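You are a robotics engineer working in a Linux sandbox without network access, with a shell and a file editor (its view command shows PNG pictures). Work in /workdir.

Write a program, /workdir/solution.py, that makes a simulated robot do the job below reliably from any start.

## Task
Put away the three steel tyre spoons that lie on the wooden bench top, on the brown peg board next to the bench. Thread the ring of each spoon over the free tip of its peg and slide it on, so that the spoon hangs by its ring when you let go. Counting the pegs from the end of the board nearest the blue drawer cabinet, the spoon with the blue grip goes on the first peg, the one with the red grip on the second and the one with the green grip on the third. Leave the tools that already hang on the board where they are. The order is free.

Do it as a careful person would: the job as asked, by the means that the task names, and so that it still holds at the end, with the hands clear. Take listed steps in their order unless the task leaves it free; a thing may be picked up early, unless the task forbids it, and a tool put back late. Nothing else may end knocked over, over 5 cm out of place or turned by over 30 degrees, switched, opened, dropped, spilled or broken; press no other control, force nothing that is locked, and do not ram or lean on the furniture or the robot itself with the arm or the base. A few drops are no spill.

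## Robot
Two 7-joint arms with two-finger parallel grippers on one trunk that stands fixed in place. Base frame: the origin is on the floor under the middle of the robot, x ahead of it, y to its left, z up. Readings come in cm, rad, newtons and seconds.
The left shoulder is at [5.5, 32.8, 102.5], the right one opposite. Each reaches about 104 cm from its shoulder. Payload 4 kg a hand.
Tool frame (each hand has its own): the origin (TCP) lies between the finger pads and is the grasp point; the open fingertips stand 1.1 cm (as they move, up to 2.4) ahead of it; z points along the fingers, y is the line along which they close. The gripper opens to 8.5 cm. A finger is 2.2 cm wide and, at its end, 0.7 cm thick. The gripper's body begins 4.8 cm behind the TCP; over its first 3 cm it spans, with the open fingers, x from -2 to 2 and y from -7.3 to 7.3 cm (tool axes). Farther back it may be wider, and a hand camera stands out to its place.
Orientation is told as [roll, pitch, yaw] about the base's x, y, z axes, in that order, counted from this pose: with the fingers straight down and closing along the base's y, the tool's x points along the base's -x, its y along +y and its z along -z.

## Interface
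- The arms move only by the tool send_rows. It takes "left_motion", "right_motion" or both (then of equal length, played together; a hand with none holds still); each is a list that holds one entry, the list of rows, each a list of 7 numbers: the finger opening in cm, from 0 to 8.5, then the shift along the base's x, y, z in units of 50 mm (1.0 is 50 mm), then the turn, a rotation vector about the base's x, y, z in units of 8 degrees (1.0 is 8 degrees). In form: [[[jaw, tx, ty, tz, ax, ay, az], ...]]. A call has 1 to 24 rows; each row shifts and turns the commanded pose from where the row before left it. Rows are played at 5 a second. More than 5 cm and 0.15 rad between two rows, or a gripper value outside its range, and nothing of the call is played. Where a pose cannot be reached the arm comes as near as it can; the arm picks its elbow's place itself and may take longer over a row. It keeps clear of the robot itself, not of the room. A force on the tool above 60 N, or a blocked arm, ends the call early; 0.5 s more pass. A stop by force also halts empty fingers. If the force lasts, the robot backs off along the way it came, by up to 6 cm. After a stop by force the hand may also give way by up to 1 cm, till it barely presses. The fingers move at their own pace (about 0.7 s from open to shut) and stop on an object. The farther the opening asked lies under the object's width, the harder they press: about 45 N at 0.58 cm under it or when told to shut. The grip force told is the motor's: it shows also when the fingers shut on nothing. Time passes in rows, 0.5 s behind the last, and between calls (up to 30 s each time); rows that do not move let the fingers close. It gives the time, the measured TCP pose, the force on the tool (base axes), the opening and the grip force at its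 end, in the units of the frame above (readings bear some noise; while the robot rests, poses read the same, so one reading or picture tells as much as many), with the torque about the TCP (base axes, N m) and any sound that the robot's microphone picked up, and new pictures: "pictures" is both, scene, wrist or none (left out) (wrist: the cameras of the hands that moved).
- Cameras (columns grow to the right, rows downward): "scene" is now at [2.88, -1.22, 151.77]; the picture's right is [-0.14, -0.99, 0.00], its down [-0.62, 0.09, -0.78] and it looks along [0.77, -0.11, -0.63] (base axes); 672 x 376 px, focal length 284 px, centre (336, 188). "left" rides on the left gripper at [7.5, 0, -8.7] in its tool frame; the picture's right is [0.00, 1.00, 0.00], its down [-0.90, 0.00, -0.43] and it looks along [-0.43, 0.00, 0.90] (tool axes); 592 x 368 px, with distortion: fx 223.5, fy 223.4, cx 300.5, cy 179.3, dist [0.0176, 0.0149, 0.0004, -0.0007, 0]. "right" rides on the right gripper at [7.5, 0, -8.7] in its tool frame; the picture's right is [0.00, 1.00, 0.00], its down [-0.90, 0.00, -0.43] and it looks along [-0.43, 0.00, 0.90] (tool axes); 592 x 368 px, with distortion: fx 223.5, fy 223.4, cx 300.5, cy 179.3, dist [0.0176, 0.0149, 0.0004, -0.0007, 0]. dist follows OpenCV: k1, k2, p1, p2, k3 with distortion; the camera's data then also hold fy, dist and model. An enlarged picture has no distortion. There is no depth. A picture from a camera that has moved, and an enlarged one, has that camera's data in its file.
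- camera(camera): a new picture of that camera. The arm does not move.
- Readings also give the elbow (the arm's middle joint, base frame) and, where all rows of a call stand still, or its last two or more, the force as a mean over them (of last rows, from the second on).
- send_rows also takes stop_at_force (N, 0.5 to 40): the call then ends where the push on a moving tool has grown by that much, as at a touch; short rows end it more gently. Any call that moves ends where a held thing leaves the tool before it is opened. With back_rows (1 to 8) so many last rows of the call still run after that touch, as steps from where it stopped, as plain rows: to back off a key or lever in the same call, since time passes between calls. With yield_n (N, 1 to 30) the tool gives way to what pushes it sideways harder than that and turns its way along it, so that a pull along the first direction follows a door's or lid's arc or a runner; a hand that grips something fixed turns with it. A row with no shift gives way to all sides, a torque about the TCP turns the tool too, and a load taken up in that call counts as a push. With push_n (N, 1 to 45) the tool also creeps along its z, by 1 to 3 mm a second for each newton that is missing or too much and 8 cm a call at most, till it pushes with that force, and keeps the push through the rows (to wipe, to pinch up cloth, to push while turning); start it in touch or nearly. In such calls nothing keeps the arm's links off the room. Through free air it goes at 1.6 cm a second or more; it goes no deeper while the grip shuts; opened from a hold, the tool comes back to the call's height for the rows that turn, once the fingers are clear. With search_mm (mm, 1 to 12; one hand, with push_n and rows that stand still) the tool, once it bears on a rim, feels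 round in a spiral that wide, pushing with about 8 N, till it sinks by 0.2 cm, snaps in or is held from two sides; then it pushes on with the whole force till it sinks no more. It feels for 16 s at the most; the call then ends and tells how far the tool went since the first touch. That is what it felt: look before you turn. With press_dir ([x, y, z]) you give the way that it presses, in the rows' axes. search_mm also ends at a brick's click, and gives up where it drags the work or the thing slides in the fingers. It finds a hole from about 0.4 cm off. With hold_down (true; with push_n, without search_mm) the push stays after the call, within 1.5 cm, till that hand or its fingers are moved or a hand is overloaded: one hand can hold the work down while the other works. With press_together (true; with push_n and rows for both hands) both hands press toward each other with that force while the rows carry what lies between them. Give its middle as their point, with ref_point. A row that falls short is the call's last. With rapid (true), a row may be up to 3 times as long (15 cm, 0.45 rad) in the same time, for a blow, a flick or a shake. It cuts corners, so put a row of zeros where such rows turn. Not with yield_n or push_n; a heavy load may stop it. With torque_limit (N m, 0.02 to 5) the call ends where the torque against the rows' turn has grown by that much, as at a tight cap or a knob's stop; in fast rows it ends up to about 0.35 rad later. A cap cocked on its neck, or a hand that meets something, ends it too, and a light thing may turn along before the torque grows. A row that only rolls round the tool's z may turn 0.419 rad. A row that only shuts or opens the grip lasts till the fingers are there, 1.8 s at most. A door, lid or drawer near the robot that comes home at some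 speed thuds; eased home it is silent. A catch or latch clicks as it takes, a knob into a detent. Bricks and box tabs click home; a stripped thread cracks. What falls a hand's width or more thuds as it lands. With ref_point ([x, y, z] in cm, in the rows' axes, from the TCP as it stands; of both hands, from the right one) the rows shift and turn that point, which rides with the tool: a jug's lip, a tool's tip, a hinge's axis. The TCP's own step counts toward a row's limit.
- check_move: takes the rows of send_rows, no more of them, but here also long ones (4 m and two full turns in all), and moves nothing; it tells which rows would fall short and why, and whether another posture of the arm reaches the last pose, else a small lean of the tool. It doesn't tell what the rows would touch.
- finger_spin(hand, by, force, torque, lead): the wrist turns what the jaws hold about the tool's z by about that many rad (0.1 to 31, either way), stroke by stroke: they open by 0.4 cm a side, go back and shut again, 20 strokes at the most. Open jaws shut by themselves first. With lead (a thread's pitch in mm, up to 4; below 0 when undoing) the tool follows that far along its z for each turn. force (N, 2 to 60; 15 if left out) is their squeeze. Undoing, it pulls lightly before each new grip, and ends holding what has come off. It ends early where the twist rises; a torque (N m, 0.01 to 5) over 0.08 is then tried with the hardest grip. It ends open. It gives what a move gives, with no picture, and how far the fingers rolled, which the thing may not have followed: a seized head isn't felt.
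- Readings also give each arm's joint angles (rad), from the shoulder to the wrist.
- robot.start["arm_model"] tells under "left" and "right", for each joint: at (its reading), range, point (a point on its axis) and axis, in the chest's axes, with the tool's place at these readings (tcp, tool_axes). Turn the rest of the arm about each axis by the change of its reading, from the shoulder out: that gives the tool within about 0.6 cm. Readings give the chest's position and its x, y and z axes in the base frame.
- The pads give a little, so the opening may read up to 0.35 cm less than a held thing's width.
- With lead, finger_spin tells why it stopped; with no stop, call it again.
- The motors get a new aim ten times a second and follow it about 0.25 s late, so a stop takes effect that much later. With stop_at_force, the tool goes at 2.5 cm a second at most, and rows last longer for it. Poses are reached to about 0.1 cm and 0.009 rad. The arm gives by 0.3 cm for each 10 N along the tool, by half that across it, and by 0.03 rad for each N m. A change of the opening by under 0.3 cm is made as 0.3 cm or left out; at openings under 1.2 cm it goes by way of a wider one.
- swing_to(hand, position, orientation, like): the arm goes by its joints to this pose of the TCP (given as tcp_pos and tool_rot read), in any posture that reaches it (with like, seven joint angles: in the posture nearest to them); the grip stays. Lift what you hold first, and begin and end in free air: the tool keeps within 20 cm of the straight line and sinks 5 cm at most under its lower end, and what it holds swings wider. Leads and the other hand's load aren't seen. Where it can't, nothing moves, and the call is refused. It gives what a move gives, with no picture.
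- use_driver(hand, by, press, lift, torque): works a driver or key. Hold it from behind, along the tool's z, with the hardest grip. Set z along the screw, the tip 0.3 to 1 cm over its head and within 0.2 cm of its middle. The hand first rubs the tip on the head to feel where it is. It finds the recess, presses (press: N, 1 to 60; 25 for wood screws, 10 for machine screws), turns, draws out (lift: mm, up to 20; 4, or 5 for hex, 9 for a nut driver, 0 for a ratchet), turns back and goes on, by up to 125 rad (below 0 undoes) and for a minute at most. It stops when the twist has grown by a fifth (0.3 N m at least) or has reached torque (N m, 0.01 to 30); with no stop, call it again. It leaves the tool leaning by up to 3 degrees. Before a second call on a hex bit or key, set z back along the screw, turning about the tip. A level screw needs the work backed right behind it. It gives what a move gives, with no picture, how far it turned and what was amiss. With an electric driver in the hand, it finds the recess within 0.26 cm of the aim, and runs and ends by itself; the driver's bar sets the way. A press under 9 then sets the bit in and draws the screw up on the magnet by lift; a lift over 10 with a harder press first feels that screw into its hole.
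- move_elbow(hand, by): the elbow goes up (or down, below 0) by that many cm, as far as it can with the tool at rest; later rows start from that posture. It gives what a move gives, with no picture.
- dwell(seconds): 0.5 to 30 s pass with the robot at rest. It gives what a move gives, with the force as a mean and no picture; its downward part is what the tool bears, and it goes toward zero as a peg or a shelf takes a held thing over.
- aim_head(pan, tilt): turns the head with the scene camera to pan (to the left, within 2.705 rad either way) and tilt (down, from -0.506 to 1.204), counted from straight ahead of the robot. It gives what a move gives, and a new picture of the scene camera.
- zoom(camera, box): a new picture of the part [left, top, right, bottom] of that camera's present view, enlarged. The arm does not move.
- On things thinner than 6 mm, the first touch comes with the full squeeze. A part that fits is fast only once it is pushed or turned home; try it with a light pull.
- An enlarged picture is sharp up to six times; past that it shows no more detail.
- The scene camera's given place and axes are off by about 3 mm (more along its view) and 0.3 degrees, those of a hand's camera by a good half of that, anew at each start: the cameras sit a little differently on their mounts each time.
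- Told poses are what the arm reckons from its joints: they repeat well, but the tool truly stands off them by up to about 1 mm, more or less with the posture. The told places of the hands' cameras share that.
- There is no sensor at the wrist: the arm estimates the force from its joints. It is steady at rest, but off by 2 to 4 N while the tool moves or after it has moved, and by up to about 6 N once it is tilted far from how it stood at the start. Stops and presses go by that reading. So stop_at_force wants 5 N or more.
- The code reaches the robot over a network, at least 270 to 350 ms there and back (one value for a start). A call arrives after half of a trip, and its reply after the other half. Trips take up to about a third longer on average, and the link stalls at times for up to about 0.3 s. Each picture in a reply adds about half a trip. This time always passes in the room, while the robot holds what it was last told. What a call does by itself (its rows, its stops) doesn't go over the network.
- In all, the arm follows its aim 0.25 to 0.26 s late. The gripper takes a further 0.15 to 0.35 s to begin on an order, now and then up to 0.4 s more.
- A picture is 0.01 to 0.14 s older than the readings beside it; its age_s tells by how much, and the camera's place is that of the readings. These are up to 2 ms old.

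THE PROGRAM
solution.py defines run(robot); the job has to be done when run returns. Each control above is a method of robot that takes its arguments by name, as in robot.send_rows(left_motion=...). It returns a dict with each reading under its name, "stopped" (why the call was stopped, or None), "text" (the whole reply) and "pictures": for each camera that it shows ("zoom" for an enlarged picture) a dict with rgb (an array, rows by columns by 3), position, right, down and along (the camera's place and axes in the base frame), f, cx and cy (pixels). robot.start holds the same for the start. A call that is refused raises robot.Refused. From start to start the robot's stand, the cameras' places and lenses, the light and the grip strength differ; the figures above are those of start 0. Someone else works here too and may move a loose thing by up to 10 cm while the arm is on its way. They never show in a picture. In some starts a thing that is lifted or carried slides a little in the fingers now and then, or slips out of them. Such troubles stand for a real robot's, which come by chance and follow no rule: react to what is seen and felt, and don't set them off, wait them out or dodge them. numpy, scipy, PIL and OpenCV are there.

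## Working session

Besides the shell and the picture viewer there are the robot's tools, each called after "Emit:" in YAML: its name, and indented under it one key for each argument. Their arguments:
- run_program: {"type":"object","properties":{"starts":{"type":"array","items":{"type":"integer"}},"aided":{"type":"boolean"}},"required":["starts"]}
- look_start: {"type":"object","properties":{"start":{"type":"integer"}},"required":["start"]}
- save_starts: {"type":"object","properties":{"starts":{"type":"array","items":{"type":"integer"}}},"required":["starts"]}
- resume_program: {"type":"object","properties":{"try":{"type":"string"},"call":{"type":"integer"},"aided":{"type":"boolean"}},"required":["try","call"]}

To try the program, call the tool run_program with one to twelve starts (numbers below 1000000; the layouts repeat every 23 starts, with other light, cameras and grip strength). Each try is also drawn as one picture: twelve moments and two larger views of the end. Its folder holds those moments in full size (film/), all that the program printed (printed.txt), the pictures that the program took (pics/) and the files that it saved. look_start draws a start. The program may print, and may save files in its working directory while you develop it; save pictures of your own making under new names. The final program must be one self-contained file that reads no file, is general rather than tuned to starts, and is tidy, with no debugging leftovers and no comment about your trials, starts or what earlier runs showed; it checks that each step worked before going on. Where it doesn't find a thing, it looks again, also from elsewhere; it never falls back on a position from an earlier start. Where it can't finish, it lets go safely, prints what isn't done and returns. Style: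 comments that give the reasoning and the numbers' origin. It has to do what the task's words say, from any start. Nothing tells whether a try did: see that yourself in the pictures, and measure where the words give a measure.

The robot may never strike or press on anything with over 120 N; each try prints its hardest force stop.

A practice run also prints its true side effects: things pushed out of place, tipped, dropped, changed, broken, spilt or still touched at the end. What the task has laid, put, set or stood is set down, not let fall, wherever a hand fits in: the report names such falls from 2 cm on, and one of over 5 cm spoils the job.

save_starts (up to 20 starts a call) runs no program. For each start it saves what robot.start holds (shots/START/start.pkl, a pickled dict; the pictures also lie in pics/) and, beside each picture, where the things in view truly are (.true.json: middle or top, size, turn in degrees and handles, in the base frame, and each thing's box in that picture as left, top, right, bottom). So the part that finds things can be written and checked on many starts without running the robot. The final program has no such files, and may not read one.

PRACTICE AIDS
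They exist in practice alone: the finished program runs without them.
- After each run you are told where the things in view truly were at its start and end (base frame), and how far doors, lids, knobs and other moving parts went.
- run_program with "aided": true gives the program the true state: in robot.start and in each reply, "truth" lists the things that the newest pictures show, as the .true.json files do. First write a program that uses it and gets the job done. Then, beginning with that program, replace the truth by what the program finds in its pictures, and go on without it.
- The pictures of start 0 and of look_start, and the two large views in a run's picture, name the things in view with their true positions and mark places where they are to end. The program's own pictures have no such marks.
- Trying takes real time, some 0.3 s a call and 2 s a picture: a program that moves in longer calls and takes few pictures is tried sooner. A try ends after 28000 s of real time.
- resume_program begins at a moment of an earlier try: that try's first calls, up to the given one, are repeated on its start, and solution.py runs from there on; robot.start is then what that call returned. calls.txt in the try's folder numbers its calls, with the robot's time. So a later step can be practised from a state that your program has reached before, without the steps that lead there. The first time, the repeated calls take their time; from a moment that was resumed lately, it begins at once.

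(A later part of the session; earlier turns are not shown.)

View /workdir/runs/008_start4/film.png

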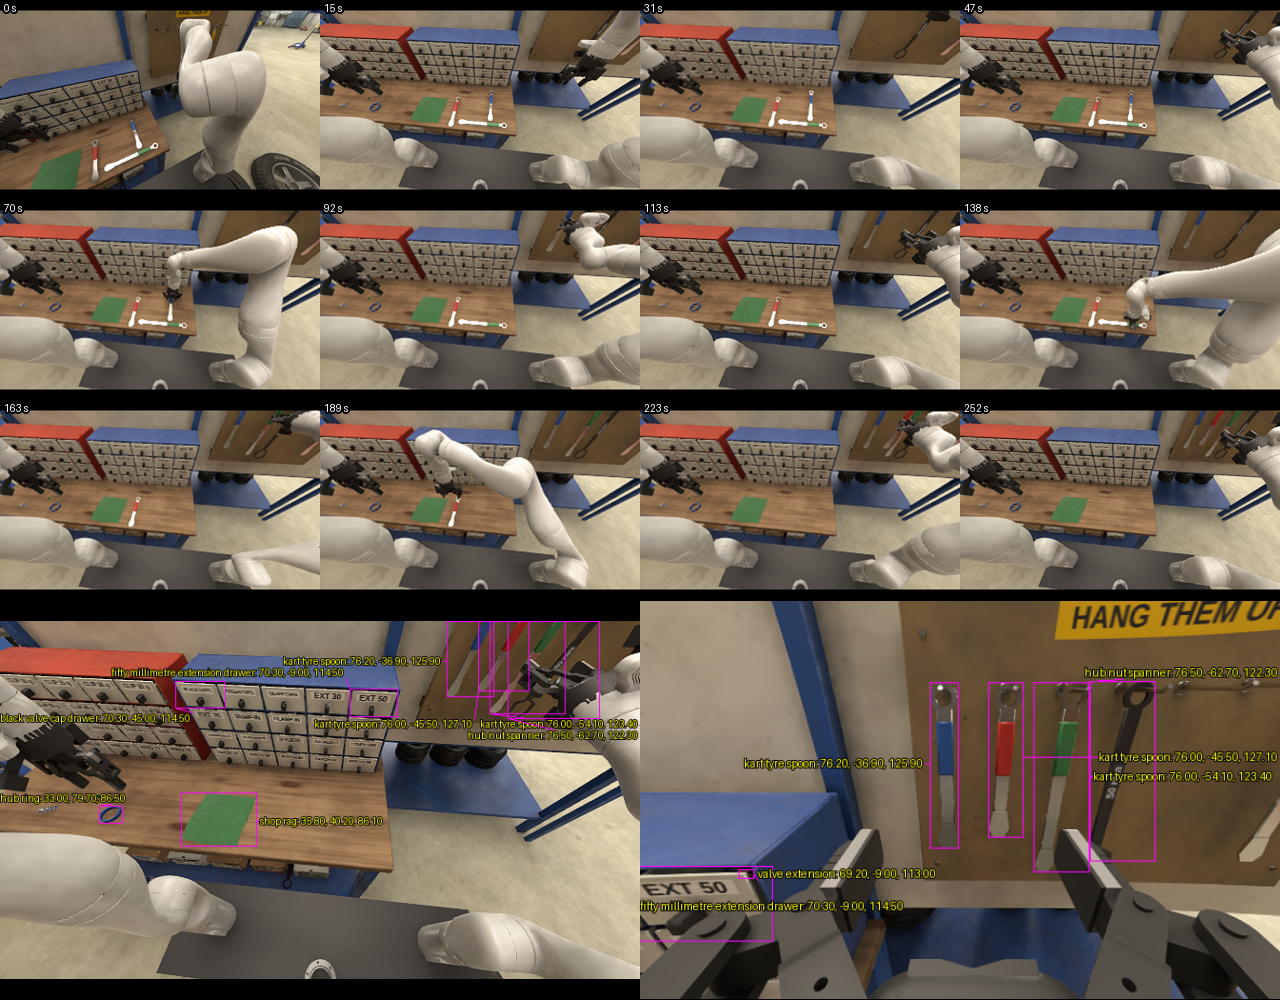

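```bash
cd /workdir && tail -n +22 runs/008_start4/log.txt | grep -v " camera " | sed -e 's/array//g' | cut -c1-150
```

```text
16 send_rows r 33.7 [50.01, -35.06, 138.03] F [1.2, 2.4, 1.2] w 8.5 0.0 q [ 0.04 -0.45  0.09  2.09  0.56 -0.08 -0.52]  
    pegs [([ 71.69, -36.88, 138.74]), ([ 71.73, -45.51, 138.69]), ([ 71.65, -54.1 , 138.71]), ([ 71.78, -62.79, 138.65]), ([ 71.73, -71.38, 138.63])] 
18 send_rows r 36.6 [62.75, -45.36, 135.63] F [1.1, 3.9, 0.6] w 8.5 0.1 q [ 0.39 -0.08  0.79  1.92  1.02 -0.48 -0.91]  
20 send_rows r 38.5 [62.7, -43.8, 141.77] F [2.4, 3.3, 0.0] w 8.5 0.0 q [ 0.55 -0.15  0.81  1.76  1.38 -0.27 -1.25]  
22 send_rows r 40.8 [62.76, -35.35, 140.7] F [0.1, 3.0, 0.1] w 8.5 0.0 q [-0.   -0.13  0.08  1.81  0.65 -0.14 -0.63]  
24 send_rows r 42.6 [62.65, -36.92, 135.8] F [1.1, 3.0, 2.5] w 8.5 0.0 q [-0.12 -0.1   0.03  1.95  0.51 -0.32 -0.49]  
    pegs [([ 71.64, -36.93, 138.71]), ([ 71.61, -45.53, 138.7 ]), ([ 71.63, -54.14, 138.67])] [ 1. -0.  0.] True
26 send_rows r 45.2 [50.02, -39.95, 132.0] F [1.2, 2.7, -0.4] w 8.5 0.0 q [-0.05 -0.4   0.27  2.26  0.83 -0.41 -0.69]  
27 aim_head r 46.5 [50.04, -39.95, 132.02] F [1.5, 2.9, -0.2] w 8.5 0.1 q [-0.05 -0.4   0.27  2.26  0.84 -0.4  -0.69]  
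28 zoom r 46.5 [50.04, -39.95, 132.02] F [1.5, 2.9, -0.2] w 8.5 0.1 q [-0.05 -0.4   0.27  2.26  0.84 -0.4  -0.69]  
    lying ['blue'] -> ('ring', ([54.74, -2.97, 86.86]), 'u', ([1., 0., 0.]))
    locate ['blue'] -> ('ring', ([54.74, -2.97, 86.86]), 'u', ([1., 0., 0.]))
    best_hold [] -> 8.2
29 swing_to r 54.2 [40.1, -38.0, 115.05] F [2.2, 0.2, 1.0] w 8.5 0.0 q [ 0.    0.07  0.16  1.46 -0.01  1.62  0.16]  
30 send_rows r 58.2 [46.54, -3.01, 100.84] F [1.1, 1.7, 1.3] w 8.5 0.1 q [ 0.52  0.5  -0.18  1.32  0.09  1.32 -0.7 ]  
    lying ['blue'] -> ('ring', ([55.21, -3.03, 86.64]), 'u', ([ 1., -0.,  0.]))
32 send_rows r 64.3 [46.93, -2.87, 90.64] F [2.0, 1.5, 1.1] w 4.25 0.0 q [ 0.53  0.61 -0.17  1.49  0.11  1.05 -0.72]  
    still_there ['blue'] -> ('ring', ([55.18, -3.07, 86.6 ]), 'u', ([ 1., -0.,  0.]))
34 send_rows r 66.0 [47.01, -3.16, 89.85] F [1.0, 0.6, 0.5] w 4.25 0.0 q [ 0.52  0.61 -0.17  1.51  0.11  1.02 -0.72]  
35 send_rows r 69.3 [47.01, -3.14, 88.22] F [0.8, -0.3, 1.3] w 4.25 0.2 q [ 0.52  0.63 -0.16  1.53  0.11  0.98 -0.72] stopped in row 12 (right hand): 
36 send_rows r 70.5 [47.04, -3.15, 88.52] F [1.6, -0.5, -0.1] w 4.25 0.0 q [ 0.52  0.63 -0.16  1.53  0.11  0.99 -0.72]  
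    still_there ['blue'] -> ('ring', ([55.19, -3.06, 86.58]), 'u', ([ 1., -0.,  0.]))
38 send_rows r 73.0 [47.04, -3.16, 88.51] F [1.7, 0.2, -0.6] w 2.42 43.2 q [ 0.52  0.63 -0.16  1.53  0.11  0.99 -0.72]  
39 send_rows r 74.5 [47.0, -3.19, 92.5] F [1.1, 0.6, -2.1] w 2.42 42.6 q [ 0.52  0.58 -0.17  1.48  0.1   1.09 -0.71]  
40 send_rows r 76.3 [47.05, -3.18, 101.49] F [2.5, 0.9, -2.5] w 2.42 42.9 q [ 0.52  0.5  -0.17  1.3   0.08  1.34 -0.69]  
    in_hand ['blue'] -> ('ring', ([8.19, 0.15, 1.88]), 'u', ([1.  , 0.01, 0.01]))
42 send_rows r 80.0 [39.96, -38.09, 115.09] F [2.9, 1.6, -1.9] w 2.42 42.7 q [-0.09  0.07  0.07  1.45 -0.    1.63  0.15]  
43 swing_to r 86.7 [49.96, -40.0, 132.02] F [1.3, 1.6, -0.5] w 2.42 42.9 q [ 0.28 -0.45  0.45  2.26  0.48 -0.28 -0.27]  
    in_hand ['blue'] -> ('ring', ([8.17, 0.1 , 1.97]), 'u', ([1.  , 0.  , 0.01]))
45 send_rows r 89.7 [61.77, -36.8, 130.24] F [1.1, 3.3, -0.1] w 2.42 43.7 q [ 0.2  -0.08  0.33  2.13  0.26 -0.5  -0.21]  
    in_hand ['blue'] -> ('ring', ([8.16, 0.15, 1.98]), 'u', ([1.  , 0.01, 0.01]))
47 send_rows r 92.2 [67.79, -36.88, 130.24] F [1.1, 3.4, -1.8] w 2.42 43.3 q [ 0.19  0.07  0.34  1.99  0.3  -0.52 -0.29]  
    in_hand ['blue'] -> ('ring', ([8.18, 0.1 , 1.92]), 'u', ([1.  , 0.01, 0.01]))
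    ring_miss [] -> [-0.01  0.07 -0.06]
49 send_rows r 95.5 [71.79, -36.74, 130.27] F [-0.2, 4.7, -0.8] w 2.42 42.5 q [ 0.18  0.16  0.33  1.88  0.31 -0.51 -0.33]  
    in_hand ['blue'] -> ('ring', ([8.17, 0.13, 1.97]), 'u', ([1.  , 0.01, 0.01]))
    ring_miss [] -> [ 0.01 -0.04 -0.01]
51 send_rows r 98.0 [74.31, -36.8, 130.03] F [2.4, 2.3, -1.6] w 2.42 42.7 q [ 0.16  0.22  0.32  1.81  0.33 -0.48 -0.36]  
52 send_rows r 101.7 [74.26, -36.83, 129.24] F [2.2, 2.4, 0.5] w 2.42 43.0 q [ 0.16  0.23  0.33  1.83  0.31 -0.52 -0.35] stopped in row 15 (right hand
    in_hand ['blue'] -> ('ring', ([8.14, 0.13, 1.97]), 'u', ([1.  , 0.01, 0.01]))
    ring_miss [] -> [-0.04  0.05  0.01]
54 send_rows r 104.2 [74.25, -36.84, 129.24] F [2.4, 2.6, 0.1] w 4.25 0.0 q [ 0.14  0.23  0.32  1.83  0.34 -0.52 -0.37]  
55 send_rows r 106.0 [70.24, -36.83, 129.27] F [0.4, 3.3, 1.4] w 4.25 0.1 q [ 0.15  0.14  0.32  1.94  0.33 -0.54 -0.33]  
56 send_rows r 108.0 [63.66, -36.89, 131.38] F [0.4, 3.9, 1.3] w 8.5 0.1 q [ 0.17 -0.05  0.3   2.05  0.3  -0.45 -0.26]  
    hangs ['blue'] -> True
58 send_rows r 111.2 [50.11, -39.92, 131.98] F [1.3, 3.4, 0.4] w 8.5 0.0 q [ 0.21 -0.43  0.41  2.26  0.53 -0.3  -0.34]  
59 aim_head r 112.5 [50.1, -39.92, 131.98] F [1.4, 3.3, 0.4] w 8.5 0.0 q [ 0.21 -0.43  0.41  2.26  0.53 -0.3  -0.34]  
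60 zoom r 112.5 [50.1, -39.92, 131.98] F [1.4, 3.3, 0.4] w 8.5 0.0 q [ 0.21 -0.43  0.41  2.26  0.53 -0.3  -0.34]  
    lying ['green'] -> ('ring', ([ 28.09, -11.98,  86.62]), 'u', ([ 0.01, -1.  ,  0.  ]))
    locate ['green'] -> ('ring', ([ 28.09, -11.98,  86.62]), 'u', ([ 0.01, -1.  ,  0.  ]))
    best_hold [] -> 8.2
61 swing_to r 120.2 [40.07, -38.02, 114.99] F [3.1, 2.6, 0.8] w 8.5 0.1 q [-0.07  0.07  0.08  1.46 -0.    1.62  0.15]  
62 send_rows r 124.0 [27.92, -3.73, 100.52] F [1.6, -0.1, -0.1] w 8.5 0.0 q [ 0.81  0.18 -0.13  1.79  0.03  1.16 -2.52]  
    lying ['green'] -> ('ring', ([ 27.91, -12.18,  86.67]), 'u', ([-0.01, -1.  ,  0.  ]))
64 send_rows r 129.3 [27.97, -4.0, 90.72] F [1.2, 0.8, 3.0] w 4.25 0.1 q [ 0.82  0.32 -0.12  1.98  0.04  0.85 -2.54]  
    still_there ['green'] -> ('ring', ([ 27.9 , -12.17,  86.7 ]), 'u', ([-0., -1.,  0.]))
66 send_rows r 131.1 [27.85, -4.03, 89.9] F [0.9, 0.5, 2.8] w 4.25 0.1 q [ 0.83  0.33 -0.12  2.    0.05  0.82 -2.55]  
67 send_rows r 134.3 [27.92, -4.09, 88.21] F [1.6, 0.5, 1.4] w 4.25 0.1 q [ 0.83  0.36 -0.11  2.02  0.06  0.76 -2.55] stopped in row 12 (right hand): 
68 send_rows r 135.6 [27.89, -4.03, 88.45] F [2.0, -0.2, -0.2] w 4.25 0.1 q [ 0.83  0.35 -0.11  2.02  0.06  0.77 -2.55]  
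    still_there ['green'] -> ('ring', ([ 27.9 , -12.16,  86.7 ]), 'u', ([-0., -1.,  0.]))
70 send_rows r 138.1 [27.9, -4.02, 88.45] F [2.1, -0.4, 0.1] w 2.42 43.0 q [ 0.83  0.35 -0.11  2.02  0.06  0.77 -2.55]  
71 send_rows r 139.7 [27.93, -4.02, 92.58] F [1.4, 1.6, -1.4] w 2.42 42.7 q [ 0.83  0.28 -0.11  1.95  0.04  0.91 -2.54]  
72 send_rows r 141.4 [27.94, -4.05, 101.54] F [0.9, 1.1, -3.4] w 2.42 42.7 q [ 0.82  0.17 -0.12  1.77  0.02  1.2  -2.52]  
    in_hand ['green'] -> ('ring', ([8.12, 0.16, 1.79]), 'u', ([ 1.  ,  0.01, -0.  ]))
74 send_rows r 145.9 [39.96, -38.08, 114.96] F [0.6, 0.0, -2.6] w 2.42 42.7 q [ 0.17  0.07  0.36  1.46 -0.03  1.62  0.18]  
75 swing_to r 152.4 [50.06, -39.99, 132.0] F [1.5, 2.3, -1.9] w 2.42 42.9 q [ 0.26 -0.45  0.43  2.26  0.47 -0.28 -0.27]  
    in_hand ['green'] -> ('ring', ([7.97, 0.12, 0.76]), 'u', ([ 0.98,  0.  , -0.18]))
77 send_rows r 155.1 [61.47, -54.05, 130.66] F [1.1, 3.9, -2.1] w 2.42 43.0 q [ 1.26 -0.61  1.3   1.81  0.85  0.14 -0.26]  
    in_hand ['green'] -> ('ring', ([7.59, 0.08, 0.88]), 'u', ([ 0.98,  0.  , -0.18]))
79 send_rows r 157.4 [67.32, -54.03, 131.17] F [2.6, 2.5, 0.3] w 2.42 43.0 q [ 1.5  -0.57  1.52  1.68  0.84  0.12 -0.27]  
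    in_hand ['green'] -> ('ring', ([7.52, 0.08, 1.02]), 'u', ([ 0.98,  0.  , -0.17]))
    ring_miss [] -> [-0.02 -0.02  0.01]
81 send_rows r 160.8 [71.39, -53.98, 131.18] F [1.2, 3.9, -0.3] w 2.42 42.8 q [ 1.67 -0.58  1.66  1.58  0.85  0.13 -0.27]  
    in_hand ['green'] -> ('ring', ([7.52, 0.1 , 0.98]), 'u', ([ 0.98,  0.  , -0.17]))
    ring_miss [] -> [-0.   -0.04  0.05]
83 send_rows r 163.3 [73.9, -54.12, 130.92] F [0.2, 3.0, -0.8] w 2.42 43.1 q [ 1.77 -0.61  1.73  1.51  0.86  0.13 -0.26]  
84 send_rows r 166.6 [73.87, -54.09, 130.2] F [1.1, 3.0, 3.2] w 2.42 42.9 q [ 1.77 -0.6   1.76  1.54  0.86  0.08 -0.27] stopped in row 12 (right hand)
    in_hand ['green'] -> ('ring', ([7.53, 0.07, 0.96]), 'u', ([ 0.98,  0.  , -0.17]))
    ring_miss [] -> [ 0.07  0.02 -0.09]
86 send_rows r 168.9 [73.87, -54.09, 130.21] F [1.6, 3.1, 3.3] w 4.25 0.1 q [ 1.77 -0.61  1.75  1.53  0.86  0.1  -0.27]  
87 send_rows r 170.7 [69.91, -54.07, 130.23] F [2.0, 0.8, 1.7] w 4.25 0.1 q [ 1.61 -0.58  1.63  1.64  0.84  0.08 -0.26]  
88 send_rows r 172.6 [63.56, -54.09, 131.37] F [2.4, 3.3, 0.5] w 8.46 0.1 q [ 1.32 -0.5   1.56  1.9   0.79 -0.29 -0.26]  
    hangs ['green'] -> True
90 send_rows r 175.4 [50.04, -40.01, 131.87] F [2.2, 2.7, 0.5] w 8.46 0.0 q [ 0.31 -0.45  0.45  2.27  0.36 -0.29 -0.15]  
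91 aim_head r 176.7 [50.04, -40.01, 131.89] F [2.2, 2.5, 0.8] w 8.46 0.0 q [ 0.31 -0.45  0.46  2.27  0.37 -0.29 -0.16]  
92 zoom r 176.7 [50.04, -40.01, 131.89] F [2.2, 2.5, 0.8] w 8.46 0.0 q [ 0.31 -0.45  0.46  2.27  0.37 -0.29 -0.16]  
    lying ['red'] -> ('ring', ([45.95, 21.91, 86.54]), 'u', ([1.  , 0.01, 0.  ]))
    locate ['red'] -> ('ring', ([45.95, 21.91, 86.54]), 'u', ([1.  , 0.01, 0.  ]))
    best_hold [] -> 8.2
93 swing_to r 183.9 [40.08, -37.98, 115.05] F [1.6, 0.2, 0.0] w 8.46 0.2 q [-0.08  0.07  0.08  1.45 -0.    1.62  0.15]  
94 send_rows r 188.7 [37.68, 21.83, 100.42] F [1.7, 0.3, 0.2] w 8.46 0.1 q [ 0.97  0.87 -0.24  0.66  0.18  1.62 -1.11]  
    lying ['red'] -> ('ring', ([46.2 , 21.96, 86.59]), 'u', ([ 1., -0.,  0.]))
96 send_rows r 194.1 [38.02, 21.88, 90.58] F [0.7, 0.5, 2.0] w 4.25 0.0 q [ 0.95  0.91 -0.23  0.9   0.18  1.34 -1.13]  
    still_there ['red'] -> ('ring', ([46.18, 21.92, 86.61]), 'u', ([ 1., -0.,  0.]))
98 send_rows r 195.8 [37.96, 21.92, 89.82] F [1.3, 1.8, 1.0] w 4.25 0.0 q [ 0.96  0.92 -0.22  0.9   0.18  1.34 -1.14]  
99 send_rows r 198.9 [37.97, 21.97, 88.23] F [0.9, -0.7, 2.6] w 4.25 0.1 q [ 0.94  0.94 -0.26  0.93  0.22  1.3  -1.16] stopped in row 12 (right hand):
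100 send_rows r 200.1 [37.97, 22.01, 88.5] F [0.3, 0.0, 0.8] w 4.25 0.0 q [ 0.94  0.94 -0.26  0.92  0.22  1.31 -1.16]  
    still_there ['red'] -> ('ring', ([46.18, 21.91, 86.56]), 'u', ([ 1., -0.,  0.]))
102 send_rows r 202.6 [37.97, 21.99, 88.47] F [0.0, 0.1, 0.8] w 2.42 42.6 q [ 0.94  0.94 -0.26  0.92  0.22  1.31 -1.16]  
103 send_rows r 204.2 [37.97, 21.9, 92.58] F [1.5, 2.2, -1.1] w 2.42 42.6 q [ 0.95  0.91 -0.26  0.84  0.2   1.42 -1.14]  
104 send_rows r 205.8 [37.95, 21.99, 101.62] F [0.6, 1.3, -2.7] w 2.42 42.7 q [ 0.98  0.9  -0.25  0.57  0.19  1.7  -1.11]  
    in_hand ['red'] -> ('ring', ([8.2 , 0.09, 1.99]), 'u', ([ 1.  ,  0.  , -0.02]))
106 send_rows r 210.9 [39.99, -38.02, 114.89] F [0.8, 1.3, -0.3] w 2.42 43.3 q [-0.08  0.07  0.08  1.46 -0.01  1.61  0.16]  
107 swing_to r 217.4 [50.01, -40.01, 132.03] F [1.6, 1.8, -1.1] w 2.42 43.1 q [ 0.26 -0.45  0.43  2.27  0.47 -0.29 -0.27]  
    in_hand ['red'] -> ('ring', ([8.19, 0.13, 2.  ]), 'u', ([ 1.  ,  0.  , -0.03]))
109 send_rows r 219.9 [61.45, -45.32, 130.3] F [0.3, 2.1, -0.2] w 2.42 42.8 q [ 0.72 -0.12  1.11  2.06  0.85 -0.52 -0.66]  
    in_hand ['red'] -> ('ring', ([8.21, 0.1 , 2.04]), 'u', ([ 1.  ,  0.  , -0.02]))
111 send_rows r 223.0 [67.21, -45.54, 130.29] F [1.1, 3.9, -1.3] w 2.42 43.2 q [ 0.63  0.16  1.18  1.93  0.91 -0.71 -0.94]  
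    in_hand ['red'] -> ('ring', ([8.25, 0.04, 2.01]), 'u', ([ 1.  ,  0.  , -0.03]))
    ring_miss [] -> [ 0.04  0.08 -0.19]
113 send_rows r 226.3 [71.44, -45.46, 130.34] F [0.4, 3.2, 0.0] w 2.42 42.8 q [ 0.53  0.29  1.12  1.82  0.9  -0.75 -1.04]  
    in_hand ['red'] -> ('ring', ([8.19, 0.06, 1.99]), 'u', ([ 1.  ,  0.  , -0.03]))
    ring_miss [] -> [0.03 0.01 0.01]
115 send_rows r 228.9 [73.83, -45.41, 130.04] F [2.4, 2.6, 0.3] w 2.42 42.5 q [ 0.48  0.36  1.09  1.76  0.9  -0.75 -1.09]  
116 send_rows r 232.7 [73.79, -45.48, 129.25] F [1.5, 2.1, 1.8] w 2.42 42.7 q [ 0.48  0.38  1.11  1.78  0.86 -0.79 -1.07] stopped in row 15 (right han
    in_hand ['red'] -> ('ring', ([8.21, 0.11, 2.02]), 'u', ([ 1.  ,  0.  , -0.03]))
    ring_miss [] -> [-0.01  0.06 -0.12]
118 send_rows r 235.0 [73.77, -45.38, 129.28] F [0.5, 1.8, 0.2] w 4.25 0.0 q [ 0.48  0.37  1.1   1.78  0.88 -0.77 -1.08]  
119 send_rows r 236.8 [69.85, -45.38, 129.23] F [2.7, 2.3, 1.0] w 4.25 0.2 q [ 0.55  0.26  1.13  1.89  0.89 -0.75 -0.98]  
120 send_rows r 238.8 [63.58, -45.52, 131.39] F [1.1, 3.6, 1.2] w 8.5 0.0 q [ 0.67 -0.02  1.12  2.    0.88 -0.6  -0.77]  
    hangs ['red'] -> True
122 send_rows r 242.0 [50.08, -40.02, 131.94] F [0.7, 3.5, 0.7] w 8.5 0.1 q [ 0.29 -0.45  0.45  2.27  0.42 -0.29 -0.21]  
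123 send_rows r 243.9 [63.71, -36.95, 131.39] F [1.8, 1.4, 1.6] w 8.5 0.1 q [ 0.31 -0.05  0.44  2.05  0.3  -0.45 -0.25]  
    hangs ['blue'] -> True
125 send_rows r 246.8 [63.48, -45.49, 131.52] F [1.0, 2.9, 0.8] w 8.5 0.0 q [ 0.19  0.    0.65  2.    0.86 -0.61 -0.76]  
    hangs ['red'] -> True
127 send_rows r 249.0 [63.62, -54.12, 131.48] F [0.3, 3.5, 2.5] w 8.5 0.1 q [ 0.04  0.15  0.83  1.88  1.1  -0.91 -1.04]  
    hangs ['green'] -> True
129 send_rows r 251.8 [50.0, -39.97, 131.99] F [0.4, 1.9, 0.1] w 8.5 0.0 q [ 0.05 -0.41  0.33  2.27  0.75 -0.38 -0.58]  
>> The blue spoon hangs on peg 1.
>> The red spoon hangs on peg 2.
>> The green spoon hangs on peg 3.
```

```bash
cd /workdir; cp dev/p1.py dev/p1_v1.py; cp dev/p2.py dev/p2_v1.py
```

```text
(no output)
```

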